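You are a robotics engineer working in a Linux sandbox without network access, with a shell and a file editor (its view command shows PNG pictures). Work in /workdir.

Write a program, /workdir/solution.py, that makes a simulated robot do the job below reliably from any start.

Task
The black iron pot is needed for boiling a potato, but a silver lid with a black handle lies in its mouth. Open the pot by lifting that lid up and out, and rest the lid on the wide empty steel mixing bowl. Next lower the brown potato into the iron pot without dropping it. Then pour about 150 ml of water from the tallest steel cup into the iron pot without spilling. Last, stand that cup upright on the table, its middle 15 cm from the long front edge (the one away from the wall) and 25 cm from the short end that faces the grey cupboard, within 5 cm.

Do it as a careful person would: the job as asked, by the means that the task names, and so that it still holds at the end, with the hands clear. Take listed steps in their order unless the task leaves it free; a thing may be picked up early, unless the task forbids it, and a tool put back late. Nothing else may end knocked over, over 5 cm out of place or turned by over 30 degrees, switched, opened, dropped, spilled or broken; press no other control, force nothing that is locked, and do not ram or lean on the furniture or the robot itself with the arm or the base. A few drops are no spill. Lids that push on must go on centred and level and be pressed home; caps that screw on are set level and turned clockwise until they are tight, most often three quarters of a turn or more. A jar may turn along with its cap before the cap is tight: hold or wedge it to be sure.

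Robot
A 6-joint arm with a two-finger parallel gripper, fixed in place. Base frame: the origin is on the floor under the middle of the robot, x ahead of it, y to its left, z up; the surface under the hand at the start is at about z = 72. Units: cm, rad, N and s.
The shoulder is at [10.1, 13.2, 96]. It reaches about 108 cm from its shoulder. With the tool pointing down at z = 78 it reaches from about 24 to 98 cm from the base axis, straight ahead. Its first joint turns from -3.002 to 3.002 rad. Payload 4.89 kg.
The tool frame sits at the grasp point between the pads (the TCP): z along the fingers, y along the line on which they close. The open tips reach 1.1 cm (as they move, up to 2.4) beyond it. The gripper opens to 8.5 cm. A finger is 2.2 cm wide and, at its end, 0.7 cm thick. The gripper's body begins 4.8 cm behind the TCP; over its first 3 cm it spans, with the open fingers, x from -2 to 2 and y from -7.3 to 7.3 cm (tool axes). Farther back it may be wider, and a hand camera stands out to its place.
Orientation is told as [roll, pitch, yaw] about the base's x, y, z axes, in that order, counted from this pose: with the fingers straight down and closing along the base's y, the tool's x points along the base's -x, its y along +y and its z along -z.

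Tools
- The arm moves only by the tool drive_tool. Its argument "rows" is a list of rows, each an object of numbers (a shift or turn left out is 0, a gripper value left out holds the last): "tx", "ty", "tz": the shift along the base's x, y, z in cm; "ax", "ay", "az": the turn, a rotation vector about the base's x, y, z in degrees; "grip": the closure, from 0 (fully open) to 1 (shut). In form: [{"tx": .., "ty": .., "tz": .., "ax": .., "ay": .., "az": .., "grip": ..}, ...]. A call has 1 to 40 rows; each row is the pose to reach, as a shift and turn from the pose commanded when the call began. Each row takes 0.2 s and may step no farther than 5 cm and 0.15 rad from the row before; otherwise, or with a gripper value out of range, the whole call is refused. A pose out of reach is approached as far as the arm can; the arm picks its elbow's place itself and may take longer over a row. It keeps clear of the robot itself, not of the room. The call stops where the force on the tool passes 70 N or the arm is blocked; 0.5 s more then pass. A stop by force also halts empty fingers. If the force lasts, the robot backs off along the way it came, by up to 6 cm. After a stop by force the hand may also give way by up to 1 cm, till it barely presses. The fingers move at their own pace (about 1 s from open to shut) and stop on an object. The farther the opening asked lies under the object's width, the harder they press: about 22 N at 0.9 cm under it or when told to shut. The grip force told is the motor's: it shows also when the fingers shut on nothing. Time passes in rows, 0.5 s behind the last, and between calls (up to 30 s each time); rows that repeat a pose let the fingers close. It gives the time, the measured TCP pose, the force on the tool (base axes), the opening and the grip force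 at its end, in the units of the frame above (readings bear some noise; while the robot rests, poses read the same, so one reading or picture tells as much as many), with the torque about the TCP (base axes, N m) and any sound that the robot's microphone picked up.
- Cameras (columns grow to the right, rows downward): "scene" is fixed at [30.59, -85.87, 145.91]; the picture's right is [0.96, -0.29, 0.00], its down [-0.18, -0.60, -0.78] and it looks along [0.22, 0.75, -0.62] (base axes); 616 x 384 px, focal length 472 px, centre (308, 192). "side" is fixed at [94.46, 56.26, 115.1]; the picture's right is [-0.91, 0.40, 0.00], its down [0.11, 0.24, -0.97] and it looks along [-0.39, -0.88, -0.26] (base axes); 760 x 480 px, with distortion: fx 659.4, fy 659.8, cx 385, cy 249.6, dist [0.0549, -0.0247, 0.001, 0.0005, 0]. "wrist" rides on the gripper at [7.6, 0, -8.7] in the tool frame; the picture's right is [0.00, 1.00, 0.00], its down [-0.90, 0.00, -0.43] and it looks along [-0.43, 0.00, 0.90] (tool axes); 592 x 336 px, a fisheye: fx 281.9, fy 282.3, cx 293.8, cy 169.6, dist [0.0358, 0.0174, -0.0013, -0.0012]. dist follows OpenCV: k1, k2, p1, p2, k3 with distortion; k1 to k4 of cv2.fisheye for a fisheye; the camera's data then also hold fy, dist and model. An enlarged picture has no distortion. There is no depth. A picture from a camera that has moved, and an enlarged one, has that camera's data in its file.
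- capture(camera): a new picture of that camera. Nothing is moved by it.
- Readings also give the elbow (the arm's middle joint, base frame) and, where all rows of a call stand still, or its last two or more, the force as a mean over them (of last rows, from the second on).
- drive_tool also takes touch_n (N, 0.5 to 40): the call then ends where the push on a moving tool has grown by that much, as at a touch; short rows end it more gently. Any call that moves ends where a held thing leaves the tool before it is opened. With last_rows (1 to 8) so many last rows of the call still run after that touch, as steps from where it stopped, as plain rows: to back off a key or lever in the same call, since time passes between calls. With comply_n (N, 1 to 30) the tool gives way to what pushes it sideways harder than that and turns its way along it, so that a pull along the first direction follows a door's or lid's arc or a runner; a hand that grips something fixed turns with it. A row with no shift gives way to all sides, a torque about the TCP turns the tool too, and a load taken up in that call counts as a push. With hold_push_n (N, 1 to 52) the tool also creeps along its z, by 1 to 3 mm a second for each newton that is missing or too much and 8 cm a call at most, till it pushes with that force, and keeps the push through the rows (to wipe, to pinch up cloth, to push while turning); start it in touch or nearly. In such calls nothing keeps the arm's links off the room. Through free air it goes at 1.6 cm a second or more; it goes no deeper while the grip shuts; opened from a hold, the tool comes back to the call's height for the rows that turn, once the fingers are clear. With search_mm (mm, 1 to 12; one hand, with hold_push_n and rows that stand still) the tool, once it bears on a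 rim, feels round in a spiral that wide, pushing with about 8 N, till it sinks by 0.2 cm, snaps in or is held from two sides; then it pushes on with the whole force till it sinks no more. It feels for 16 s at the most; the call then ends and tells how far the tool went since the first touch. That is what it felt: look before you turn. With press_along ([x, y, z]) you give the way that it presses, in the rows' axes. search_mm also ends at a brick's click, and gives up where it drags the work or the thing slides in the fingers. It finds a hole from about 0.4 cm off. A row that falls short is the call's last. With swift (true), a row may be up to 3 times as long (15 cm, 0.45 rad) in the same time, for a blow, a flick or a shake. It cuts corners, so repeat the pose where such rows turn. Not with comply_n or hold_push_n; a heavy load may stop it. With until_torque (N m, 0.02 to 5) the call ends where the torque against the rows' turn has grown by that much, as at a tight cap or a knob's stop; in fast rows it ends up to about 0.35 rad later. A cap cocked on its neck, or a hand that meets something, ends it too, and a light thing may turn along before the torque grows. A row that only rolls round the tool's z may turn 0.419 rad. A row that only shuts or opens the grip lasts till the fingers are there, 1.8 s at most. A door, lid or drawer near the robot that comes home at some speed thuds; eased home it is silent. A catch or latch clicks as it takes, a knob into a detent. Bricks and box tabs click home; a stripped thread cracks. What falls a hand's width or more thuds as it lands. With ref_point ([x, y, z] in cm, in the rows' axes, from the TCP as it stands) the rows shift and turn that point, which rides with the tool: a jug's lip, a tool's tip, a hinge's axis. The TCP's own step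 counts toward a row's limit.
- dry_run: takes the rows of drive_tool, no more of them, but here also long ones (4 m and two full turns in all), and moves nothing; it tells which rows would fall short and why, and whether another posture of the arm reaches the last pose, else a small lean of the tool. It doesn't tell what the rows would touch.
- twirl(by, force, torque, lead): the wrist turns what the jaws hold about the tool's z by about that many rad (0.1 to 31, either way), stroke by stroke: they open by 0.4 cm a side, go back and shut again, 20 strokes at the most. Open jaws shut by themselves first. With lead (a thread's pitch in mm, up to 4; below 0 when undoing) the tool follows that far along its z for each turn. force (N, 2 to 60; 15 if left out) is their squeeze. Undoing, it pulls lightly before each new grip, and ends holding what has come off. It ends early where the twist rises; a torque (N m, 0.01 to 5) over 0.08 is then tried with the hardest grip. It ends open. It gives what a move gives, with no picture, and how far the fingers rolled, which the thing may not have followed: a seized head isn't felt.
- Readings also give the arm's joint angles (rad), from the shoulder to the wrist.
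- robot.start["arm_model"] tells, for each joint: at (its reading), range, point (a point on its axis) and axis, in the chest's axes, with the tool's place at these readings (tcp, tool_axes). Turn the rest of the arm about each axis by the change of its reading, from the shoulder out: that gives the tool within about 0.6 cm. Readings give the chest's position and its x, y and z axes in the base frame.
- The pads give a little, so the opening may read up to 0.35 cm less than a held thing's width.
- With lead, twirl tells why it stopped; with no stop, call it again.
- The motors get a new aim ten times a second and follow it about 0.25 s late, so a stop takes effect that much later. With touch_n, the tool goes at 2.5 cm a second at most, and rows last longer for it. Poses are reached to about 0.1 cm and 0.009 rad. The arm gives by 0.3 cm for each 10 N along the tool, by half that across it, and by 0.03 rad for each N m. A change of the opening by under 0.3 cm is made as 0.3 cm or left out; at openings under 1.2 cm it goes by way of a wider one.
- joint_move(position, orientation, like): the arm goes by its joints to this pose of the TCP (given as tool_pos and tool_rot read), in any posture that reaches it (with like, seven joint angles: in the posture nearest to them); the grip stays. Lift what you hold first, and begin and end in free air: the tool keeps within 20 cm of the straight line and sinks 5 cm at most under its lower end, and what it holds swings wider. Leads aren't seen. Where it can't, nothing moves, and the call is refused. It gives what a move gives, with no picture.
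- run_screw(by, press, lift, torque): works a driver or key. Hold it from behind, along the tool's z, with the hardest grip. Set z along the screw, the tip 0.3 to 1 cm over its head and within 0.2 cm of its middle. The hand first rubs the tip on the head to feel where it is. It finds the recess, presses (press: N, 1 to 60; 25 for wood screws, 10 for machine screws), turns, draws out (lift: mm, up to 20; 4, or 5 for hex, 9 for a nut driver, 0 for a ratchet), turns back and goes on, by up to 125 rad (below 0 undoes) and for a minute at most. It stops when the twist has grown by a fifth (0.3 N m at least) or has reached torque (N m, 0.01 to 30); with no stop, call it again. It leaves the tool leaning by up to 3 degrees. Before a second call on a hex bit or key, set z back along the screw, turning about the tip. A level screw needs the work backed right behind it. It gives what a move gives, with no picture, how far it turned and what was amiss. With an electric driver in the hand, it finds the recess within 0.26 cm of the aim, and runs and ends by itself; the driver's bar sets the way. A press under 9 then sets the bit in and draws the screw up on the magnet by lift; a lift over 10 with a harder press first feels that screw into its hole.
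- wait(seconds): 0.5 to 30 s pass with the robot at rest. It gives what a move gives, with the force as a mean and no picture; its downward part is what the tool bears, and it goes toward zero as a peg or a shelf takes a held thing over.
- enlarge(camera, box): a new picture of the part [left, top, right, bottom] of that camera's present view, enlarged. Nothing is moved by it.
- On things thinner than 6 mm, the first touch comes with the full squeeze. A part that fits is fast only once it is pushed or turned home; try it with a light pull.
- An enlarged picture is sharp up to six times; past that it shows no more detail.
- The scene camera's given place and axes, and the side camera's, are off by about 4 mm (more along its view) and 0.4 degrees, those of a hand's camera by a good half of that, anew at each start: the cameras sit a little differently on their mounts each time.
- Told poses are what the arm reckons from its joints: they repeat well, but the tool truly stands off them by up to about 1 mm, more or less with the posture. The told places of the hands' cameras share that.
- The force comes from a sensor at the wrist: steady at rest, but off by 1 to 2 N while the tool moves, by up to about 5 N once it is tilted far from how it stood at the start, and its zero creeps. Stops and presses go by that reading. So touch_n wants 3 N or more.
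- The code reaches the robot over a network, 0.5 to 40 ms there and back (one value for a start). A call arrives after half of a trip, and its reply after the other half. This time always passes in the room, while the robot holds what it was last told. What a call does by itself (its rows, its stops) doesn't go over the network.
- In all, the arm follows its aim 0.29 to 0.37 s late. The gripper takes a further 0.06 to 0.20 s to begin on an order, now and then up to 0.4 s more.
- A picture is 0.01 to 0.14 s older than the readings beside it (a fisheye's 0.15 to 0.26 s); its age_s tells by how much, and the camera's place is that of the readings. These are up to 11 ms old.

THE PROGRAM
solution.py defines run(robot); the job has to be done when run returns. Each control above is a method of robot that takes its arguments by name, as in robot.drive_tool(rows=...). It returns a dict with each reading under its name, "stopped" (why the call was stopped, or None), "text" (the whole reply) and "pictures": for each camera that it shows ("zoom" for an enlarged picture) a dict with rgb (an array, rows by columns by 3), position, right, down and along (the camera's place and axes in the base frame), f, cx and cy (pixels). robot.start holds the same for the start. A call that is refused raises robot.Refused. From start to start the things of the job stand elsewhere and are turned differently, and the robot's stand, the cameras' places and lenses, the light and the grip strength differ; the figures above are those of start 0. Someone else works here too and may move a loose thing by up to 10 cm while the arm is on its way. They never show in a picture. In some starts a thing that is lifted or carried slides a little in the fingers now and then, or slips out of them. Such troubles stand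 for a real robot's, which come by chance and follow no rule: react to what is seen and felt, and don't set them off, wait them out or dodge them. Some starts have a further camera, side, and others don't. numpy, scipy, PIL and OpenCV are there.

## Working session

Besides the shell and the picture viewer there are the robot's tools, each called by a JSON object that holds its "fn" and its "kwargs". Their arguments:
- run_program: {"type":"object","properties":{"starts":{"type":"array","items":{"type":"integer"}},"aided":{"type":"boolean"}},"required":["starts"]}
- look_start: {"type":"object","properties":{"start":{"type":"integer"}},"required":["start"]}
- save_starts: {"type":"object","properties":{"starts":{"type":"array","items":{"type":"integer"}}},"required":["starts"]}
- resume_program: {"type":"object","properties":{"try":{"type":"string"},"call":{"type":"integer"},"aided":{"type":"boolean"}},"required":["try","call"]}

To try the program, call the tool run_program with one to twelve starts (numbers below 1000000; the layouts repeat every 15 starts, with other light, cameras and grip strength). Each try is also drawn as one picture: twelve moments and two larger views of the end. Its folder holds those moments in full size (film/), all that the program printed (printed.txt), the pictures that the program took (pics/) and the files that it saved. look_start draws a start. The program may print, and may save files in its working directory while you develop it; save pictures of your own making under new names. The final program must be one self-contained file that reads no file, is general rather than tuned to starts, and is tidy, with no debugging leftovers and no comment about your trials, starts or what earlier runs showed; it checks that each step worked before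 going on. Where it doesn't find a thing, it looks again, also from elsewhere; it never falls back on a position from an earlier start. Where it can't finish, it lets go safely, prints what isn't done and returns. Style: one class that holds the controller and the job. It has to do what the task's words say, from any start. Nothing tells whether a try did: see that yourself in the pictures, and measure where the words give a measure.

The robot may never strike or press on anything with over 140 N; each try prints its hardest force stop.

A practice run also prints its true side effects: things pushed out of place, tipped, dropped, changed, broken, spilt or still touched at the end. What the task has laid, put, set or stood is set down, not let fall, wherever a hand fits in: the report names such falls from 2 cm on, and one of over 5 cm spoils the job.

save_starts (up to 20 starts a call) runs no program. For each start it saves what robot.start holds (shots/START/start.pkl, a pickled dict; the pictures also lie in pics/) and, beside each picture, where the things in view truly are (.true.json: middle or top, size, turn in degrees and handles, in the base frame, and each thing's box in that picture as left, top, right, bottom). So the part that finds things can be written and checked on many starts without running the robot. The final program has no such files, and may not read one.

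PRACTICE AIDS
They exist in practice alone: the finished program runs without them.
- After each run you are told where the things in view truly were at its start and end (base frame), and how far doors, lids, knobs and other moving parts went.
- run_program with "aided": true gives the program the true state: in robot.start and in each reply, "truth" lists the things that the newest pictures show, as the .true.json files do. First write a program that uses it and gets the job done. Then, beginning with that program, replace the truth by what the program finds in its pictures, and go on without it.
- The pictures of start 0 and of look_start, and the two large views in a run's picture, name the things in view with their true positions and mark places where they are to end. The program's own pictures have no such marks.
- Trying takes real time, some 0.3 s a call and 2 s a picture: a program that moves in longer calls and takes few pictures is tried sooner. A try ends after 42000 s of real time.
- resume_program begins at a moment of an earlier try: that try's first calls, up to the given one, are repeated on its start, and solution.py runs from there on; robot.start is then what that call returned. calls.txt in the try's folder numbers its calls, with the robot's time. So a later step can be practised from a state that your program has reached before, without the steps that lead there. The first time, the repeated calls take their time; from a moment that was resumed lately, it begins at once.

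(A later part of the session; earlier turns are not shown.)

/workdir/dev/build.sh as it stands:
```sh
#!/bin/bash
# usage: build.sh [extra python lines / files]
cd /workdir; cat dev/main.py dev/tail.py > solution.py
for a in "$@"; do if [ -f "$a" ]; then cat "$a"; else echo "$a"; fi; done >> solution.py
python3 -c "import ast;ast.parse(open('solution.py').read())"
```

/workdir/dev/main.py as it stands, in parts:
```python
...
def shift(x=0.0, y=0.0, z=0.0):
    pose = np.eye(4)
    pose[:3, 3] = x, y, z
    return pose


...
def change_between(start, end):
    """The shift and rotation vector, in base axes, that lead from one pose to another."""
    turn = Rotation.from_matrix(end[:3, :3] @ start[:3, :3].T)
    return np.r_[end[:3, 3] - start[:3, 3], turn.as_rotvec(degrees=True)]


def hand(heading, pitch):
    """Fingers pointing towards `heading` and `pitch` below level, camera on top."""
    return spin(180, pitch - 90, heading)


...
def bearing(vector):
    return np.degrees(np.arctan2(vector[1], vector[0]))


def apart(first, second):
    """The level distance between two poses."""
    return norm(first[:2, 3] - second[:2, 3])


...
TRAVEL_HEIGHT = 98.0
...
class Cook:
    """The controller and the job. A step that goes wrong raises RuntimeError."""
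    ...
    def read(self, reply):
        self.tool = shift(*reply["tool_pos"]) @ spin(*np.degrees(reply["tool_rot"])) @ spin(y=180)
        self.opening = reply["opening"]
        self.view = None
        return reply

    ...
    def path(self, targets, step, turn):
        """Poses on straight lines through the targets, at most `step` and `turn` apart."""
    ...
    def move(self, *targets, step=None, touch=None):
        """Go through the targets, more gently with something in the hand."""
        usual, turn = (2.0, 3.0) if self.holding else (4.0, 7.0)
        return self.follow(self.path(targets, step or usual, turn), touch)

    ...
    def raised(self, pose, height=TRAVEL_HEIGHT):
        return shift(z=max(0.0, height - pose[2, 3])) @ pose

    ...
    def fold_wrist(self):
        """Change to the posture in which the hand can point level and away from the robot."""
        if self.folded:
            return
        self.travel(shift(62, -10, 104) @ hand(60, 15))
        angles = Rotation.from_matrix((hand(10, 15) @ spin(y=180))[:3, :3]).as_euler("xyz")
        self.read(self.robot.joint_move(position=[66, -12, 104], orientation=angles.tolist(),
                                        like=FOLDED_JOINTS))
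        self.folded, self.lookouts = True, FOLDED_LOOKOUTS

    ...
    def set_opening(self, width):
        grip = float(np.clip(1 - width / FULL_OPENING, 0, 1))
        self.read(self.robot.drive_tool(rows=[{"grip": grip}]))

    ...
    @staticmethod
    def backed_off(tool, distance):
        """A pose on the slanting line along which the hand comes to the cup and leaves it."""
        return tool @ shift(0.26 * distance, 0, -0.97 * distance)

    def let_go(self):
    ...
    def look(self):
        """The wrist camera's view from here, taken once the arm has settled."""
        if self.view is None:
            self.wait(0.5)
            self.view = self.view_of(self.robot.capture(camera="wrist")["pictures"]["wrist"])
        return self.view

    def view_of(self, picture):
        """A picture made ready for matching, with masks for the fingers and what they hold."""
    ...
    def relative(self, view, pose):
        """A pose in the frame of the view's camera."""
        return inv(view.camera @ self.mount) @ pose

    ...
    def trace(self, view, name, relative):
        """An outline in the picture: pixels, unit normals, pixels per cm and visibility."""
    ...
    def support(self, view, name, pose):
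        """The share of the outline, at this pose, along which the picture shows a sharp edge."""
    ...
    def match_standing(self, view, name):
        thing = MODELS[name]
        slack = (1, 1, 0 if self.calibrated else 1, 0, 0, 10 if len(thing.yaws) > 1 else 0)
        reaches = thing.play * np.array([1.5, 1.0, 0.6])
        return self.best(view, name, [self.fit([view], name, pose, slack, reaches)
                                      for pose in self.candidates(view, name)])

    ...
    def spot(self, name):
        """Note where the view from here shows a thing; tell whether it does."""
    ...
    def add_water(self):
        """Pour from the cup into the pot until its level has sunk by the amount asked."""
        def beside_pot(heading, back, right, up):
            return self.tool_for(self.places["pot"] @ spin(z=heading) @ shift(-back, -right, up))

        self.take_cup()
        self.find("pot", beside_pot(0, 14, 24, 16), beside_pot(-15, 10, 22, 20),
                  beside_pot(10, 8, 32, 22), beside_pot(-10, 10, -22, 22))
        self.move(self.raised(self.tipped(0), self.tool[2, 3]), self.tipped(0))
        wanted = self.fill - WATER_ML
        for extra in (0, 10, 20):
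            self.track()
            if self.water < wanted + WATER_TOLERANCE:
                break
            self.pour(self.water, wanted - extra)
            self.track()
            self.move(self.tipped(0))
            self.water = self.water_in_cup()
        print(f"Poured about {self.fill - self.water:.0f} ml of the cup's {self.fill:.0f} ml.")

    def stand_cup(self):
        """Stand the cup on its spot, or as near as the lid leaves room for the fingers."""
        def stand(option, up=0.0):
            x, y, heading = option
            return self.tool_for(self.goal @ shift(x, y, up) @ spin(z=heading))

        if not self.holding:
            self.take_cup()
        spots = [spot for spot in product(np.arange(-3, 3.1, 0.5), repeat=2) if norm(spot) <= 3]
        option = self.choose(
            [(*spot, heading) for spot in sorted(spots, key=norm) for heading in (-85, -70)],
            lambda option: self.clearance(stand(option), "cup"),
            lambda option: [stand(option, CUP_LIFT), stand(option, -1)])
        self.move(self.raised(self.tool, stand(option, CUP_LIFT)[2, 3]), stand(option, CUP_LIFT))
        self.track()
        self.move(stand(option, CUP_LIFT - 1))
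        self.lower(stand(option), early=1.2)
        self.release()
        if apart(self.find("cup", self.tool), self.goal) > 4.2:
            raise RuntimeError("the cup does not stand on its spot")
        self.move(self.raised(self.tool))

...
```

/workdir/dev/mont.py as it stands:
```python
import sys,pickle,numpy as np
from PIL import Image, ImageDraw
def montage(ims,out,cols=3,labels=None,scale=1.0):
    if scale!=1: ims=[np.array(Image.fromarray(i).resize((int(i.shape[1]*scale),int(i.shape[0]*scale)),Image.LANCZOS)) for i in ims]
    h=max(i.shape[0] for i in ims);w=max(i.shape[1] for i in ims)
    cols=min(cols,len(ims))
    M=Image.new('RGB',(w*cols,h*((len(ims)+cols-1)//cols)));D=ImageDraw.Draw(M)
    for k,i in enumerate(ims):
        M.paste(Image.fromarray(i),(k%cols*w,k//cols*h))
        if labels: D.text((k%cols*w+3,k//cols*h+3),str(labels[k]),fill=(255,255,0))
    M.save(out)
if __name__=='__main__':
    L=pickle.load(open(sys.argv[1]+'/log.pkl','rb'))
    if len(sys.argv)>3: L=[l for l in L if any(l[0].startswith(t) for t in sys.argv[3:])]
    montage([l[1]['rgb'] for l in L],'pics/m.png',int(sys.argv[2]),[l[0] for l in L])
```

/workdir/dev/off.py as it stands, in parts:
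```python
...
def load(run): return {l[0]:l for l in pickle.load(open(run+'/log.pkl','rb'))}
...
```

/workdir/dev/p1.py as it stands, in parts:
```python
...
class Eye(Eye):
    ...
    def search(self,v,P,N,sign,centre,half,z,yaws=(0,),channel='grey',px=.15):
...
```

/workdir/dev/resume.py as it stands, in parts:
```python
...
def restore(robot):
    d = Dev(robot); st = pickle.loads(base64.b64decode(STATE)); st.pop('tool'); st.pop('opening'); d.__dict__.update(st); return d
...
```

View /workdir/runs/016_start4404/film.png

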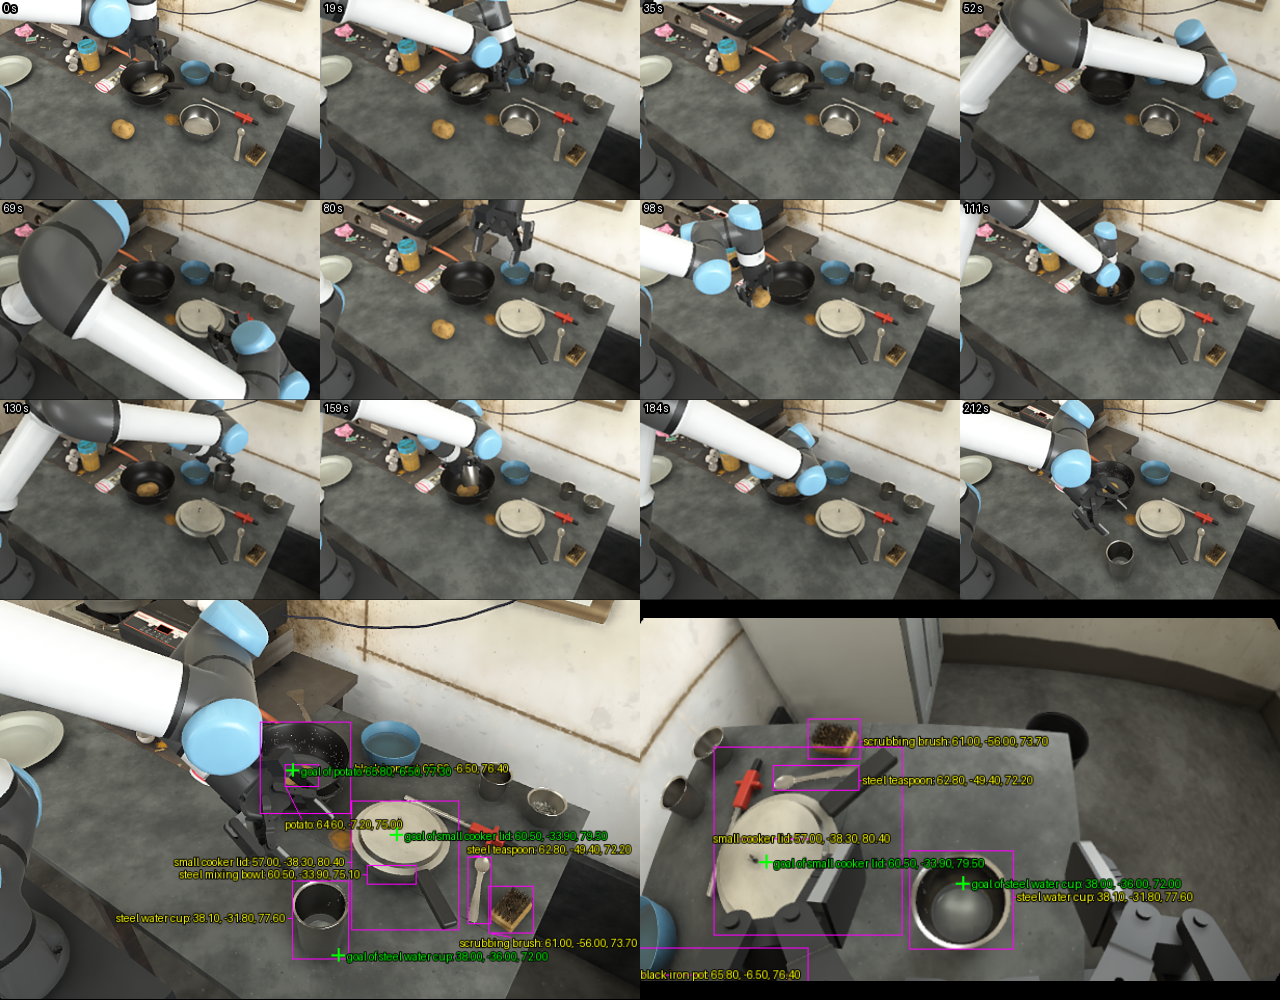

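```bash
cd /workdir && tail -12 runs/016_start4404/calls.txt | cut -c1-260; ls runs/016_start4404 runs/016_start4404/pics | head -20; cat dev/resume.py; grep -h "grasp cup" runs/013_*/log.txt runs/016_*/log.txt; cat dev/mm.py
```

```text
130 198.6 s drive_tool
131 199.6 s wait
132 199.6 s capture
133 200.7 s drive_tool
134 202.8 s drive_tool
135 205.2 s drive_tool
136 206.3 s drive_tool
137 208.2 s drive_tool
138 209.8 s drive_tool
139 210.8 s wait
140 210.9 s capture
141 212.0 s drive_tool
runs/016_start4404:
calls.txt
film
film.png
log.pkl
log.txt
pics
printed.txt
solution.py
state112.pkl
state120.pkl

runs/016_start4404/pics:
000_scene.json
000_scene.png
000_side.json
000_side.png
000_wrist.json
000_wrist.png
005_wrist.json
import sys,base64
print(f"STATE={base64.b64encode(open(sys.argv[1],'rb').read()).decode()!r}")
print('''
import base64
def restore(robot):
    d = Dev(robot); st = pickle.loads(base64.b64decode(STATE)); st.pop('tool'); st.pop('opening'); d.__dict__.update(st); return d
''')
#106 t145.8   grasp cup 7.56 22.0 [-2.9, -0.7, -1.3]
#106 t145.2   grasp cup 7.56 21.2 [-3.3, -1.0, -4.9]
#106 t143.5   grasp cup 7.49 33.6 [-1.8, -0.7, 0.2]
#106 t144.1   grasp cup 7.59 39.7 [0.0, 0.6, 1.2]
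#101 t140.2   grasp cup 7.56 34.4 [-1.7, 7.1, 0.3]
#102 t141.1   grasp cup 7.52 21.8 [-4.8, -0.9, 0.4]
#106 t141.0   grasp cup 7.53 29.2 [-1.3, 1.8, -0.4]
#102 t141.3   grasp cup 7.53 37.3 [0.8, -1.0, 1.8]
import sys,pickle,numpy as np
sys.path.insert(0,'dev')
from mont import montage
from PIL import Image
# usage: mm.py cols width run[:tag,tag] ...
cols=int(sys.argv[1]);W=int(sys.argv[2]);ims=[];lab=[]
for a in sys.argv[3:]:
    run,_,tags=a.partition(':')
    for l in pickle.load(open('runs/'+run+'/log.pkl','rb')):
        if not tags or any(l[0].startswith(t) for t in tags.split(',')):
            i=Image.fromarray(l[1]['rgb']);s=min(W/i.width,W*.66/i.height) if W>0 else -W/max(i.size);ims.append(np.array(i.resize((int(i.width*s),int(i.height*s)),Image.LANCZOS)));lab.append(run[-7:]+' '+l[0])
montage(ims,'pics/m.png',cols,lab)
```

```bash
cd /workdir && python3 dev/resume.py runs/016_start4404/state120.pkl > dev/state.py; cat > dev/exp.py <<'E'
POURING=True
def run(robot):
    d = restore(robot)
    try:
        print(d.tool[:3,3], np.degrees(np.arcsin(-d.tool[2,2])))
        d.look(); d.holding=None
        d.set_opening(8.7); d.look(); print('open', d.opening, d.robot.last.get('contact_force'))
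        t0=d.tool
        for k in range(1,9):
            d.move(d.backed_off(t0,k)); f=d.robot.last.get('contact_force'); d.spot('cup'); print(k, d.tool[:3,3], f, d.places['cup'][:3,3])
    finally: pickle.dump(d.log, open('log.pkl', 'wb'))
E
dev/build.sh dev/state.py dev/exp.py
```

```text
(no output)
```

{"fn": "resume_program", "kwargs": {"try": "016_start4404", "call": 135}}

```text
start 4404: the program ran to its end; ended at 226 s after 29 calls; force stops 0; side effects: none; picture: runs/017_start4404/film.png
truly, at the start (base frame, cm): small cooker lid middle [65.8, -11.1, 80.4], turned -90.0 degrees; steel mixing bowl middle [60.5, -33.9, 75.1], turned 48.0 degrees; potato middle [43.1, -11.6, 74.6], turned -87.0 degrees; black iron pot middle [65.8, -6.5, 76.4], turned -90.0 degrees; steel water cup middle [86.0, -31.0, 77.6], turned -90.0 degrees; cooking table top [58.5, 13.4, 72.0], turned -90.0 degrees; soya chunk middle [61.3, 9.0, 72.9], turned -148.0 degrees; soya chunk middle [63.9, 9.6, 72.8], turned 108.0 degrees; open soya chunk packet middle [63.5, 10.4, 73.4]; soya chunk middle [65.7, 9.8, 72.9], turned 11.0 degrees; soya chunk middle [61.9, 11.8, 72.8], turned -171.0 degrees; soya chunk middle [63.9, 11.7, 72.7], turned 52.0 degrees
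truly, at the end (base frame, cm): small cooker lid middle [57.0, -38.3, 80.4], turned -128.0 degrees; steel mixing bowl middle [60.5, -33.9, 75.1], turned 48.0 degrees; potato middle [64.6, -7.2, 75.0], turned -34.0 degrees; black iron pot middle [65.8, -6.5, 76.4], turned -90.0 degrees; steel water cup middle [38.1, -35.7, 77.6], turned -156.0 degrees; steel teaspoon middle [62.8, -49.4, 72.2], turned -165.0 degrees; scrubbing brush middle [61.0, -56.0, 73.7], turned -10.0 degrees; gas lighter middle [75.0, -38.8, 72.9], turned -90.0 degrees; lighter plunger middle [75.0, -50.8, 72.9], slid to -0.0 (shut 0.0, open 1.2)
truly, parts that move: lighter plunger slides from 0 (shut) to 12 (open) mm: -0 at the start, -0 to -0 on the way, -0 at the end
[ 37.97 -35.1   78.92] 36.559160671164555
open 8.51 None
1 [ 37.93 -34.45  79.79] [0.7, -2.6, 1.9] [ 38.06 -35.75  72.  ]
2 [ 37.92 -33.79  80.55] [0.3, -3.1, 2.1] [ 38.05 -35.76  72.  ]
3 [ 37.8  -33.22  81.37] [0.0, -2.8, 2.0] [ 38.05 -35.75  72.  ]
4 [ 37.76 -32.49  82.16] [0.3, -2.9, 1.8] [ 38.04 -35.76  72.  ]
5 [ 37.64 -31.94  82.98] [0.6, -2.4, 2.1] [ 38.04 -35.76  72.  ]
6 [ 37.61 -31.33  83.69] [0.9, -2.9, 1.9] [ 38.04 -35.75  72.  ]
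7 [ 37.5  -30.68  84.53] [0.9, -3.2, 1.8] [ 38.02 -35.76  72.  ]
8 [ 37.47 -30.1   85.23] [0.7, -2.6, 2.2] [ 38.06 -35.76  72.  ]
```

```bash
cd /workdir; cat > dev/exp.py <<'E'
POURING=True
def run(robot):
    d = restore(robot)
    try:
        d.holding=None
        print({k:robot.start.get(k) for k in ('time_s','tool_pos','contact_force','torque','opening','sound')})
        d.spot('cup'); print('after back-off', d.tool[:3,3], d.places['cup'][:3,3])
        d.move(d.raised(d.tool, min(d.tool[2, 3] + 10, TRAVEL_HEIGHT)), step=2.0)
        d.spot('cup'); print('after rise', d.tool[:3,3], d.places['cup'][:3,3])
    finally: pickle.dump(d.log, open('log.pkl', 'wb'))
E
dev/build.sh dev/state.py dev/exp.py; python3 dev/mm.py 3 592 017_start4404:00,01,02,03,04,06
```

```text
(no output)
```

{"fn": "resume_program", "kwargs": {"try": "016_start4404", "call": 137}}

```text
start 4404: the program ran to its end; ended at 212 s after 5 calls; force stops 0; side effects: none; picture: runs/018_start4404/film.png
truly, at the start (base frame, cm): small cooker lid middle [65.8, -11.1, 80.4], turned -90.0 degrees; steel mixing bowl middle [60.5, -33.9, 75.1], turned 48.0 degrees; potato middle [43.1, -11.6, 74.6], turned -87.0 degrees; black iron pot middle [65.8, -6.5, 76.4], turned -90.0 degrees; steel water cup middle [86.0, -31.0, 77.6], turned -90.0 degrees; cooking table top [58.5, 13.4, 72.0], turned -90.0 degrees; soya chunk middle [61.3, 9.0, 72.9], turned -148.0 degrees; soya chunk middle [63.9, 9.6, 72.8], turned 108.0 degrees; open soya chunk packet middle [63.5, 10.4, 73.4]; soya chunk middle [65.7, 9.8, 72.9], turned 11.0 degrees; soya chunk middle [61.9, 11.8, 72.8], turned -171.0 degrees; soya chunk middle [63.9, 11.7, 72.7], turned 52.0 degrees
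truly, at the end (base frame, cm): small cooker lid middle [57.0, -38.3, 80.4], turned -128.0 degrees; steel mixing bowl middle [60.5, -33.9, 75.1], turned 48.0 degrees; potato middle [64.6, -7.2, 75.0], turned -34.0 degrees; black iron pot middle [65.8, -6.5, 76.4], turned -90.0 degrees; steel water cup middle [38.1, -31.8, 77.6], turned -153.0 degrees; steel teaspoon middle [62.8, -49.4, 72.2], turned -165.0 degrees; scrubbing brush middle [61.0, -56.0, 73.7], turned -10.0 degrees
truly, parts that move: lighter plunger slides from 0 (shut) to 12 (open) mm: -0 at the start, -0 to -0 on the way, -0 at the end
{'time_s': 208.2, 'tool_pos': [37.44, -30.1, 85.22], 'contact_force': [0.4, -2.6, 2.3], 'torque': [0.5, 0.01, -0.05], 'opening': 8.51, 'sound': None}
after back-off [ 37.44 -30.11  85.21] [ 38.05 -31.86  72.  ]
after rise [ 37.35 -30.09  95.25] [ 38.05 -31.82  72.  ]
```

View /workdir/pics/m.png

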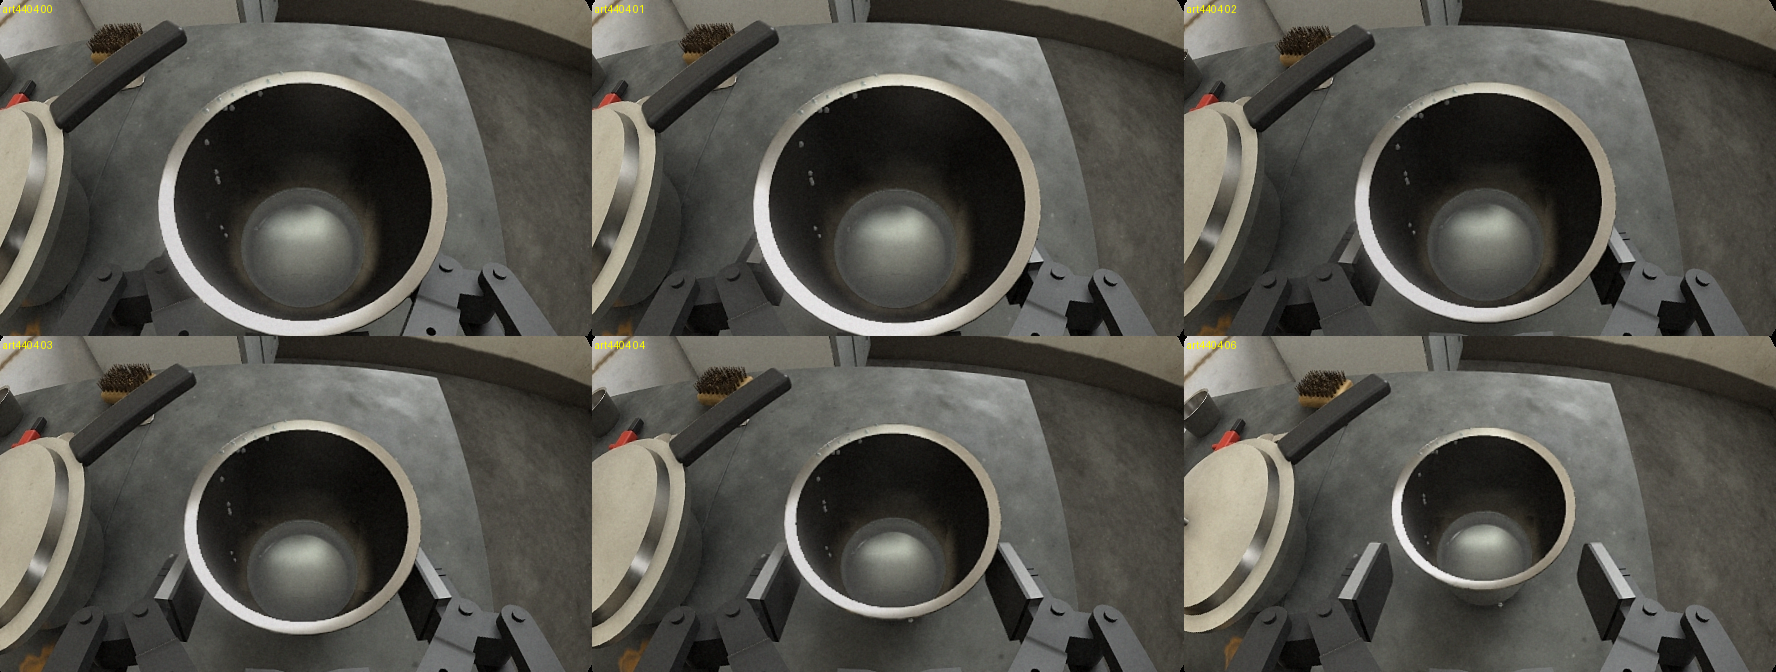

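```bash
cd /workdir && cat > dev/exp.py <<'E'
POURING=True
def run(robot):
    d = restore(robot)
    try:
        d.holding=None
        print({k:robot.start.get(k) for k in ('time_s','tool_pos','contact_force','torque','opening','finger_force','sound')})
        d.look(); print('open', d.opening)
        d.move(d.backed_off(d.tool, 8), step=1.5)
        d.spot('cup'); print('after back-off', d.tool[:3,3], d.places['cup'][:3,3])
    finally: pickle.dump(d.log, open('log.pkl', 'wb'))
E
dev/build.sh dev/state.py dev/exp.py
```

```text
(no output)
```

{"fn": "resume_program", "kwargs": {"try": "016_start4404", "call": 136}}

```text
start 4404: the program ran to its end; ended at 210 s after 5 calls; force stops 0; side effects: none; picture: runs/019_start4404/film.png
truly, at the start (base frame, cm): small cooker lid middle [65.8, -11.1, 80.4], turned -90.0 degrees; steel mixing bowl middle [60.5, -33.9, 75.1], turned 48.0 degrees; potato middle [43.1, -11.6, 74.6], turned -87.0 degrees; black iron pot middle [65.8, -6.5, 76.4], turned -90.0 degrees; steel water cup middle [86.0, -31.0, 77.6], turned -90.0 degrees; cooking table top [58.5, 13.4, 72.0], turned -90.0 degrees; soya chunk middle [61.3, 9.0, 72.9], turned -148.0 degrees; soya chunk middle [63.9, 9.6, 72.8], turned 108.0 degrees; open soya chunk packet middle [63.5, 10.4, 73.4]; soya chunk middle [65.7, 9.8, 72.9], turned 11.0 degrees; soya chunk middle [61.9, 11.8, 72.8], turned -171.0 degrees; soya chunk middle [63.9, 11.7, 72.7], turned 52.0 degrees
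truly, at the end (base frame, cm): small cooker lid middle [57.0, -38.3, 80.4], turned -128.0 degrees; steel mixing bowl middle [60.5, -33.9, 75.1], turned 48.0 degrees; potato middle [64.6, -7.2, 75.0], turned -34.0 degrees; black iron pot middle [65.8, -6.5, 76.4], turned -90.0 degrees; steel water cup middle [38.0, -35.9, 77.6], turned -156.0 degrees; steel teaspoon middle [62.8, -49.4, 72.2], turned -165.0 degrees; scrubbing brush middle [61.0, -56.0, 73.7], turned -10.0 degrees; gas lighter middle [75.0, -38.8, 72.9], turned -90.0 degrees; lighter plunger middle [75.0, -50.8, 72.9], slid to -0.0 (shut 0.0, open 1.2)
truly, parts that move: lighter plunger slides from 0 (shut) to 12 (open) mm: -0 at the start, -0 to -0 on the way, -0 at the end
{'time_s': 206.3, 'tool_pos': [37.97, -35.1, 79.02], 'contact_force': [0.8, -2.7, 2.2], 'torque': [0.49, 0.05, -0.09], 'opening': 8.51, 'finger_force': 0.1, 'sound': None}
open 8.51
after back-off [ 37.44 -30.16  85.26] [ 37.97 -35.85  72.  ]
```

```bash
cd /workdir && cat > dev/exp.py <<'E'
POURING=True
def run(robot):
    d = restore(robot)
    try:
        d.holding=None
        d.move(d.backed_off(d.tool, 8), step=1.5)
        print(d.robot.last['contact_force'])
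        d.spot('cup'); print('after back-off', d.tool[:3,3], d.places['cup'][:3,3])
    finally: pickle.dump(d.log, open('log.pkl', 'wb'))
E
dev/build.sh dev/state.py dev/exp.py
```

```text
(no output)
```

{"fn": "resume_program", "kwargs": {"try": "016_start4404", "call": 136}}

```text
start 4404: the program ran to its end; ended at 209 s after 3 calls; force stops 0; side effects: none; picture: runs/020_start4404/film.png
truly, at the start (base frame, cm): small cooker lid middle [65.8, -11.1, 80.4], turned -90.0 degrees; steel mixing bowl middle [60.5, -33.9, 75.1], turned 48.0 degrees; potato middle [43.1, -11.6, 74.6], turned -87.0 degrees; black iron pot middle [65.8, -6.5, 76.4], turned -90.0 degrees; steel water cup middle [86.0, -31.0, 77.6], turned -90.0 degrees; cooking table top [58.5, 13.4, 72.0], turned -90.0 degrees; soya chunk middle [61.3, 9.0, 72.9], turned -148.0 degrees; soya chunk middle [63.9, 9.6, 72.8], turned 108.0 degrees; open soya chunk packet middle [63.5, 10.4, 73.4]; soya chunk middle [65.7, 9.8, 72.9], turned 11.0 degrees; soya chunk middle [61.9, 11.8, 72.8], turned -171.0 degrees; soya chunk middle [63.9, 11.7, 72.7], turned 52.0 degrees
truly, at the end (base frame, cm): small cooker lid middle [57.0, -38.3, 80.4], turned -128.0 degrees; steel mixing bowl middle [60.5, -33.9, 75.1], turned 48.0 degrees; potato middle [64.6, -7.2, 75.0], turned -34.0 degrees; black iron pot middle [65.8, -6.5, 76.4], turned -90.0 degrees; steel water cup middle [38.1, -31.8, 77.6], turned -153.0 degrees; steel teaspoon middle [62.8, -49.4, 72.2], turned -165.0 degrees; scrubbing brush middle [61.0, -56.0, 73.7], turned -10.0 degrees; gas lighter middle [75.0, -38.8, 72.9], turned -90.0 degrees; lighter plunger middle [75.0, -50.8, 72.9], slid to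 -0.0 (shut 0.0, open 1.2)
truly, parts that move: lighter plunger slides from 0 (shut) to 12 (open) mm: -0 at the start, -0 to -0 on the way, -0 at the end
[0.4, -2.6, 2.3]
after back-off [ 37.45 -30.08  85.23] [ 38.03 -31.87  72.  ]
```

```bash
cd /workdir && cat > dev/exp.py <<'E'
POURING=True
def back(tool, distance, rise):
    return shift(*distance * -hand(bearing(tool[:, 2]), rise)[:3, 2]) @ tool
def run(robot):
    d = restore(robot)
    try:
        d.holding=None
        a=back(d.tool,3,15)
        d.move(a, back(a,6,40), step=1.5)
        print(d.robot.last['contact_force'])
        d.spot('cup'); print('after back-off', d.tool[:3,3], d.places['cup'][:3,3])
    finally: pickle.dump(d.log, open('log.pkl', 'wb'))
E
dev/build.sh dev/state.py dev/exp.py
```

```text
(no output)
```

{"fn": "resume_program", "kwargs": {"try": "016_start4404", "call": 136}}

```text
start 4404: the program ran to its end; ended at 209 s after 3 calls; force stops 0; side effects: none; picture: runs/021_start4404/film.png
truly, at the start (base frame, cm): small cooker lid middle [65.8, -11.1, 80.4], turned -90.0 degrees; steel mixing bowl middle [60.5, -33.9, 75.1], turned 48.0 degrees; potato middle [43.1, -11.6, 74.6], turned -87.0 degrees; black iron pot middle [65.8, -6.5, 76.4], turned -90.0 degrees; steel water cup middle [86.0, -31.0, 77.6], turned -90.0 degrees; cooking table top [58.5, 13.4, 72.0], turned -90.0 degrees; soya chunk middle [61.3, 9.0, 72.9], turned -148.0 degrees; soya chunk middle [63.9, 9.6, 72.8], turned 108.0 degrees; open soya chunk packet middle [63.5, 10.4, 73.4]; soya chunk middle [65.7, 9.8, 72.9], turned 11.0 degrees; soya chunk middle [61.9, 11.8, 72.8], turned -171.0 degrees; soya chunk middle [63.9, 11.7, 72.7], turned 52.0 degrees
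truly, at the end (base frame, cm): small cooker lid middle [57.0, -38.3, 80.4], turned -128.0 degrees; steel mixing bowl middle [60.5, -33.9, 75.1], turned 48.0 degrees; potato middle [64.6, -7.2, 75.0], turned -34.0 degrees; black iron pot middle [65.8, -6.5, 76.4], turned -90.0 degrees; steel water cup middle [38.0, -36.0, 77.6], turned -156.0 degrees; steel teaspoon middle [62.8, -49.4, 72.2], turned -165.0 degrees; scrubbing brush middle [61.0, -56.0, 73.7], turned -10.0 degrees; gas lighter middle [75.0, -38.8, 72.9], turned -90.0 degrees
truly, parts that move: lighter plunger slides from 0 (shut) to 12 (open) mm: -0 at the start, -0 to -0 on the way, -0 at the end
[0.4, -2.9, 2.5]
after back-off [ 37.21 -27.61  83.64] [ 37.94 -36.01  72.  ]
```

```bash
cd /workdir && python3 - <<'E'
s=open('dev/main.py').read()
s=s.replace("""        if self.folded:
            self.move(self.backed_off(self.tool, 8), step=1.5)
""","""        if self.folded:
            past_rim = self.backed_off(self.tool, 3, rise=15)
            self.move(past_rim, self.backed_off(past_rim, 6), step=1.0)
""")
s=s.replace('''    def backed_off(tool, distance):
        """A pose on the slanting line along which the hand comes to the cup and leaves it."""
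        return tool @ shift(0.26 * distance, 0, -0.97 * distance)
''','''    def backed_off(tool, distance, rise=40):
        """The pose this far behind the tool, on a line that rises at this angle."""
        return shift(*-distance * hand(bearing(tool[:, 2]), rise)[:3, 2]) @ tool
''')
s=s.replace("for extra in (0, 10, 20):","for extra in (0, 5, 15):")
s=s.replace("self.goal) > 4.2:","self.goal) > 3.8:")
open('dev/main.py','w').write(s)
E
cat > dev/moved.py <<'E'
import sys,re,glob,numpy as np
for d in sorted(glob.glob('runs/01[2-6]_*')+sys.argv[1:]):
    try: L=open(d+'/log.txt').read().splitlines()
    except: continue
    seen={}; 
    for l in L:
        m=re.search(r'pic(\d+) (bowl|pot|potato|cup) (\d\.\d\d) \[(.*?)\]',l)
        if 'grasp potato' in l: seen['potato'].append(None)
        if 'grasp cup' in l: seen['cup'].append(None)
        if m and float(m[3])>0.42 and None not in seen.setdefault(m[2],[]): seen[m[2]].append(tuple(map(float,m[4].split()[:2])))
    print(d[5:], {k: round(float(np.ptp([x for x in v if x],axis=0).max()),1) for k,v in seen.items()})
E
python3 dev/moved.py; python3 - <<'E'
import pickle,glob,numpy as np
for f in sorted(glob.glob('runs/00[4-9]_*/log.pkl')+glob.glob('runs/01[01]_*/log.pkl')):
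    L=pickle.load(open(f,'rb')); tr={}
    for l in L:
        if len(l)>4 and isinstance(l[4],dict):
            for k,t in l[4].items():
                if isinstance(t,dict) and 'centre' in t: tr.setdefault(k,[]).append(t['centre'][:2])
    r={k[:8]:round(float(np.ptp(v,axis=0).max()),1) for k,v in tr.items() if np.ptp(v,axis=0).max()>0.5}
    if r: print(f,r)
E
```

```text
012_start0 {'bowl': 0.6}
012_start5 {'bowl': 0.4, 'potato': 0.1, 'pot': 0.2, 'cup': 0.1}
013_start0 {'bowl': 0.7, 'potato': 0.1, 'pot': 0.1, 'cup': 0.1}
013_start4 {'bowl': 0.8, 'potato': 0.2, 'pot': 0.2, 'cup': 0.0}
014_start0 {'cup': 28.7}
015_start301 {'bowl': 0.4, 'potato': 0.1, 'pot': 0.1, 'cup': 0.1}
015_start302 {'bowl': 0.6, 'potato': 0.2, 'pot': 0.3, 'cup': 0.0}
015_start303 {'bowl': 0.3, 'potato': 0.4, 'pot': 0.3, 'cup': 0.1}
015_start306 {'bowl': 0.5, 'potato': 0.2, 'pot': 0.2, 'cup': 0.0}
015_start307 {'bowl': 0.3, 'potato': 0.2, 'pot': 0.2, 'cup': 0.0}
015_start308 {'bowl': 0.3, 'potato': 0.4, 'pot': 0.1, 'cup': 0.1}
015_start309 {'bowl': 0.4, 'potato': 0.3, 'pot': 0.2, 'cup': 0.0}
015_start310 {'bowl': 0.4, 'potato': 0.1, 'pot': 0.1, 'cup': 0.2}
015_start311 {'bowl': 0.3, 'potato': 0.1, 'pot': 0.3, 'cup': 0.1}
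015_start312 {'bowl': 0.2, 'potato': 0.1, 'pot': 0.1, 'cup': 0.0}
015_start313 {'bowl': 0.4, 'potato': 0.3, 'pot': 0.6, 'cup': 0.1}
015_start314 {'bowl': 0.2, 'potato': 0.2, 'pot': 0.1, 'cup': 0.0}
016_start4101 {'bowl': 0.5, 'potato': 0.2, 'pot': 0.2, 'cup': 0.1}
016_start4202 {'bowl': 0.4, 'potato': 0.2, 'pot': 0.1, 'cup': 0.1}
016_start4303 {'bowl': 0.1, 'potato': 0.3, 'pot': 0.1, 'cup': 0.1}
016_start4404 {'bowl': 0.9, 'potato': 0.2, 'pot': 0.2, 'cup': 0.2}
016_start4505 {'bowl': 0.9, 'potato': 0.1, 'pot': 0.2, 'cup': 0.0}
016_start4606 {'bowl': 0.5, 'potato': 0.1, 'pot': 0.2, 'cup': 0.1}
runs/007_start0/log.pkl {'lid': 24.4, 'potato': 31.9, 'cup': 48.7}
runs/007_start1/log.pkl {'lid': 28.0, 'potato': 25.2, 'cup': 48.7}
runs/007_start2/log.pkl {'lid': 30.0}
runs/007_start3/log.pkl {'lid': 29.0, 'potato': 30.5, 'cup': 48.8}
runs/007_start4/log.pkl {'lid': 26.7, 'potato': 39.4, 'cup': 48.7}
runs/007_start5/log.pkl {'lid': 31.8, 'potato': 37.6, 'cup': 48.8}
runs/007_start6/log.pkl {'lid': 30.2, 'potato': 32.8, 'cup': 36.9}
runs/007_start7/log.pkl {'lid': 28.4, 'potato': 25.1, 'cup': 48.7}
runs/008_start10/log.pkl {'lid': 30.1, 'potato': 16.9, 'cup': 52.0}
runs/008_start11/log.pkl {'lid': 26.5, 'potato': 35.9, 'cup': 48.8}
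runs/008_start12/log.pkl {'lid': 29.7, 'potato': 34.1, 'cup': 48.7}
runs/008_start13/log.pkl {'lid': 27.1, 'potato': 34.2, 'cup': 48.7}
runs/008_start14/log.pkl {'lid': 28.8, 'potato': 20.3, 'cup': 48.8}
runs/008_start8/log.pkl {'lid': 27.0, 'potato': 34.7, 'cup': 46.9}
runs/008_start9/log.pkl {'lid': 27.1, 'potato': 22.7, 'cup': 48.8}
runs/009_start1001/log.pkl {'lid': 26.6, 'potato': 36.0, 'cup': 48.8}
runs/009_start123456/log.pkl {'lid': 28.6, 'potato': 32.8, 'cup': 48.7}
runs/009_start15/log.pkl {'lid': 22.9, 'potato': 31.8, 'cup': 48.7}
runs/009_start17/log.pkl {'lid': 28.3, 'potato': 23.6, 'cup': 48.7}
runs/009_start19/log.pkl {'lid': 25.4, 'potato': 39.5, 'cup': 48.7}
runs/009_start21/log.pkl {'lid': 28.5, 'potato': 32.7, 'cup': 48.8}
runs/009_start23/log.pkl {'lid': 26.9, 'potato': 34.6, 'cup': 47.0}
runs/009_start25/log.pkl {'lid': 30.3, 'potato': 16.8, 'cup': 51.9}
runs/009_start2503/log.pkl {'lid': 27.3, 'potato': 34.2, 'cup': 48.8}
runs/009_start40007/log.pkl {'lid': 28.4, 'potato': 23.6, 'cup': 48.7}
runs/009_start50012/log.pkl {'lid': 28.4, 'potato': 23.6, 'cup': 48.8}
runs/009_start777777/log.pkl {'lid': 29.8, 'potato': 34.2, 'cup': 48.7}
runs/010_start0/log.pkl {'lid': 22.8, 'potato': 31.8, 'cup': 48.7}
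runs/010_start10/log.pkl {'lid': 30.2, 'potato': 16.8, 'cup': 52.0}
runs/010_start12/log.pkl {'lid': 29.7, 'potato': 34.1, 'cup': 48.8}
runs/010_start13/log.pkl {'lid': 27.1, 'potato': 34.2}
runs/010_start14/log.pkl {'lid': 28.9, 'potato': 20.3, 'cup': 48.8}
runs/010_start2/log.pkl {'lid': 28.4, 'potato': 23.5, 'cup': 48.7}
runs/010_start6/log.pkl {'lid': 28.6, 'potato': 32.7, 'cup': 48.9}
runs/010_start8/log.pkl {'lid': 27.0, 'potato': 34.7, 'cup': 46.9}
```

```bash
cd /workdir && cat dev/off.py; cat > dev/u3.py <<'E'
import sys,pickle,glob,numpy as np,re
sys.path.insert(0,'dev')
import main as M
from types import SimpleNamespace as NS
np.set_printoptions(precision=2,suppress=True)
def cook(l):
    C=M.Cook.__new__(M.Cook); C.tool=M.shift(*l[2]); C.tool[:3,:3]=l[3]; C.opening=l[6]; s=l[5]
    C.mount=s['mount']; C.holding=s['holding']; C.held=s['held']; C.places=dict(s['places']); C.calibrated=True
    return C
if __name__=='__main__':
  for d in sorted(glob.glob('runs/015_*')+glob.glob('runs/016_*')):
    L=pickle.load(open(d+'/log.pkl','rb')); out=[]
    for want,name in (('cup','pot'),('lid','bowl')):
        ls=[l for l in L if l[5]['holding']==want and M.apart(cook(l).tool@l[5]['held'],l[5]['places'][name])<3]
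        C=cook(ls[0]); v=C.view_of(ls[0][1]); p=C.match_standing(v,name)
        seen=C.trace(v,name,C.relative(v,C.places[name]))[3].mean()
        out.append(f"{name} pic{ls[0][0]} best {C.support(v,name,p):.2f} off {M.apart(p,C.places[name]):.1f} true {C.support(v,name,C.places[name]):.2f} seen {seen:.2f}")
    print(d[5:],' | '.join(out))
E
python3 dev/u3.py
```

```text
import pickle,glob,sys,time,collections,numpy as np
sys.path.insert(0,'/workdir/dev')
import main
from main import *
np.set_printoptions(precision=2,suppress=True,linewidth=190)
class Fake:
    start=dict(tool_pos=[0,0,0],tool_rot=[0,0,0],opening=8.5,contact_force=[0,0,0])
def load(run): return {l[0]:l for l in pickle.load(open(run+'/log.pkl','rb'))}
def T(p,R): M=shift(*p);M[:3,:3]=R;return M
def true(k,name):
    if name=='lid': return shift(*k['centre'])@spin(0,-k['tilt'],k['yaw'])@shift(-5.35,0,-2.2)
    return shift(*k['centre'][:2],k['centre'][2]-{'bowl':3.1,'cup':5.6,'pot':4.4,'potato':2.6}[name])@spin(z=k['yaw'])
def view(C,l,holding=None):
    C.tool=T(l[2],l[3]);C.opening=l[6] if len(l)>6 else 8.5;C.holding=holding
    if holding: C.held=inv(C.tool)@true(l[4][holding],holding)
    return C.view_of(l[1])
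R10=[r for r in sorted(glob.glob('/workdir/runs/010_*')) if not r.endswith('13')]
ROLD=[f[:-8] for f in sorted(glob.glob('/workdir/runs/00[789]_*/log.pkl')) if not f.endswith(('007_start2/log.pkl','007_start6/log.pkl'))]
def calibrate(C,L,tags=('K0','K1','K2','K3')):
    V=[view(C,L[t]) for t in tags];P=[C.match_standing(v,'bowl') for v in V]
    p=shift(*np.mean([q[:3,3] for q in P],0))
    p=C.fit(V,"bowl",p,(2,2,0,0,0,0),(1.2,.9,.6,.4,.25,.15,.12),.3)
    return p,[C.support(v,'bowl',p) for v in V],P
015_start301 pot pic23 best 0.27 off 21.6 true 0.03 seen 0.03 | bowl pic11 best 0.24 off 27.6 true 0.15 seen 0.15
015_start302 pot pic23 best 0.27 off 21.9 true 0.02 seen 0.01 | bowl pic11 best 0.23 off 28.3 true 0.18 seen 0.15
015_start303 pot pic23 best 0.28 off 21.6 true 0.03 seen 0.03 | bowl pic11 best 0.20 off 0.2 true 0.09 seen 0.15
015_start306 pot pic23 best 0.23 off 21.9 true 0.02 seen 0.01 | bowl pic11 best 0.20 off 0.5 true 0.09 seen 0.15
015_start307 pot pic24 best 0.34 off 21.2 true 0.01 seen 0.01 | bowl pic12 best 0.26 off 26.4 true 0.13 seen 0.15
015_start308 pot pic25 best 0.33 off 21.3 true 0.02 seen 0.01 | bowl pic12 best 0.18 off 0.2 true 0.13 seen 0.17
015_start309 pot pic23 best 0.32 off 21.3 true 0.01 seen 0.01 | bowl pic11 best 0.29 off 26.3 true 0.19 seen 0.15
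015_start310 pot pic26 best 0.22 off 21.6 true 0.02 seen 0.01 | bowl pic12 best 0.26 off 0.0 true 0.24 seen 0.16
015_start311 pot pic24 best 0.27 off 21.9 true 0.01 seen 0.01 | bowl pic12 best 0.24 off 25.5 true 0.10 seen 0.16
015_start312 pot pic24 best 0.31 off 21.6 true 0.02 seen 0.01 | bowl pic12 best 0.24 off 31.1 true 0.11 seen 0.15
015_start313 pot pic23 best 0.35 off 21.7 true 0.02 seen 0.01 | bowl pic11 best 0.29 off 27.6 true 0.10 seen 0.16
015_start314 pot pic24 best 0.31 off 21.3 true 0.02 seen 0.01 | bowl pic12 best 0.25 off 28.3 true 0.18 seen 0.16
016_start4101 pot pic24 best 0.25 off 21.7 true 0.02 seen 0.01 | bowl pic11 best 0.25 off 0.1 true 0.19 seen 0.16
016_start4202 pot pic24 best 0.29 off 21.7 true 0.02 seen 0.02 | bowl pic11 best 0.24 off 28.1 true 0.21 seen 0.17
016_start4303 pot pic23 best 0.30 off 21.6 true 0.04 seen 0.03 | bowl pic11 best 0.23 off 27.5 true 0.07 seen 0.16
016_start4404 pot pic23 best 0.23 off 21.3 true 0.02 seen 0.03 | bowl pic11 best 0.30 off 26.1 true 0.20 seen 0.17
016_start4505 pot pic24 best 0.34 off 21.5 true 0.03 seen 0.02 | bowl pic12 best 0.22 off 0.5 true 0.10 seen 0.16
016_start4606 pot pic23 best 0.26 off 22.0 true 0.03 seen 0.02 | bowl pic11 best 0.21 off 0.1 true 0.13 seen 0.15
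```

```bash
cd /workdir && python3 dev/mm.py 3 592 015_start301:10,11,22,23,16,17; python3 - <<'E'
from PIL import Image
import glob
fs=[sorted(glob.glob(d+'/film/*')) for d in sorted(glob.glob('/workdir/runs/016_*'))]
print(fs[0], Image.open(fs[0][-1]).size)
E
```

```text
['/workdir/runs/016_start4101/film/00_0s.png', '/workdir/runs/016_start4101/film/01_18s.png', '/workdir/runs/016_start4101/film/02_33s.png', '/workdir/runs/016_start4101/film/03_50s.png', '/workdir/runs/016_start4101/film/04_61s.png', '/workdir/runs/016_start4101/film/05_79s.png', '/workdir/runs/016_start4101/film/06_91s.png', '/workdir/runs/016_start4101/film/07_110s.png', '/workdir/runs/016_start4101/film/08_124s.png', '/workdir/runs/016_start4101/film/09_152s.png', '/workdir/runs/016_start4101/film/10_172s.png', '/workdir/runs/016_start4101/film/11_197s.png'] (640, 400)
```

View /workdir/pics/m.png

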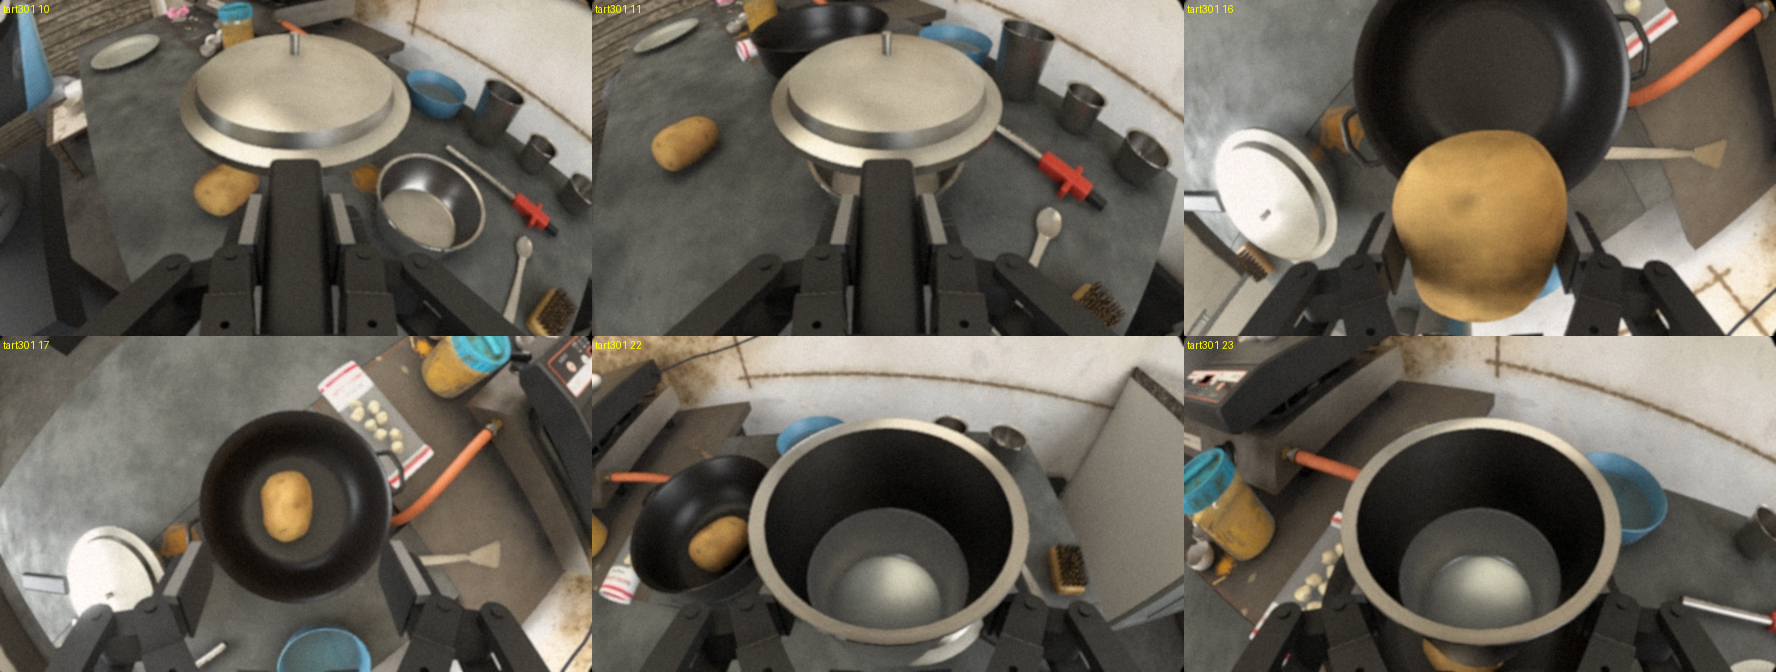

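```bash
cd /workdir && python3 - <<'E'
import sys,glob,pickle,numpy as np
sys.path.insert(0,'dev')
from mont import montage
from PIL import Image
import main as M
np.set_printoptions(precision=2,suppress=True)
ims=[];lab=[]
for d in sorted(glob.glob('runs/016_*')):
    f=sorted(glob.glob(d+'/film/*'))[-1]; i=Image.open(f).convert('RGB')
    ims.append(np.array(i.crop((190,70,470,270)).resize((560,400),Image.LANCZOS)));lab.append(d[-4:])
montage(ims,'pics/m.png',3,lab)
for d in sorted(glob.glob('runs/01[56]_*')):
    L=pickle.load(open(d+'/log.pkl','rb')); print(d[-4:],M.change_between(np.eye(4),L[-1][5]['mount']))
E
```

```text
t301 [-0.1   0.14 -0.13  0.13  0.04  0.  ]
t302 [ 0.03 -0.22 -0.01  0.11 -0.04  0.  ]
t303 [ 0.04  0.01 -0.25 -0.09 -0.22 -0.  ]
t306 [ 0.03 -0.01  0.26  0.12  0.11 -0.  ]
t307 [ 0.05 -0.07  0.44  0.11 -0.21  0.01]
t308 [-0.11  0.14  0.02  0.04  0.09  0.  ]
t309 [ 0.26 -0.16 -0.04  0.06 -0.14 -0.02]
t310 [ 0.23 -0.09  0.05 -0.12 -0.05 -0.01]
t311 [-0.05  0.   -0.33 -0.01  0.09  0.  ]
t312 [-0.08  0.02 -0.06  0.14 -0.01  0.01]
t313 [-0.05 -0.09  0.19  0.18  0.23  0.02]
t314 [ 0.07  0.17  0.12  0.12 -0.04 -0.01]
4101 [ 0.12  0.11  0.09 -0.16  0.13 -0.02]
4202 [-0.02  0.19 -0.35  0.04  0.17  0.  ]
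4303 [-0.13  0.06 -0.45  0.07  0.16 -0.  ]
4404 [-0.29  0.12 -0.03 -0.13 -0.18 -0.01]
4505 [ 0.21  0.34 -0.45 -0.07  0.18  0.01]
4606 [ 0.1  -0.11 -0.29 -0.    0.19 -0.  ]
```

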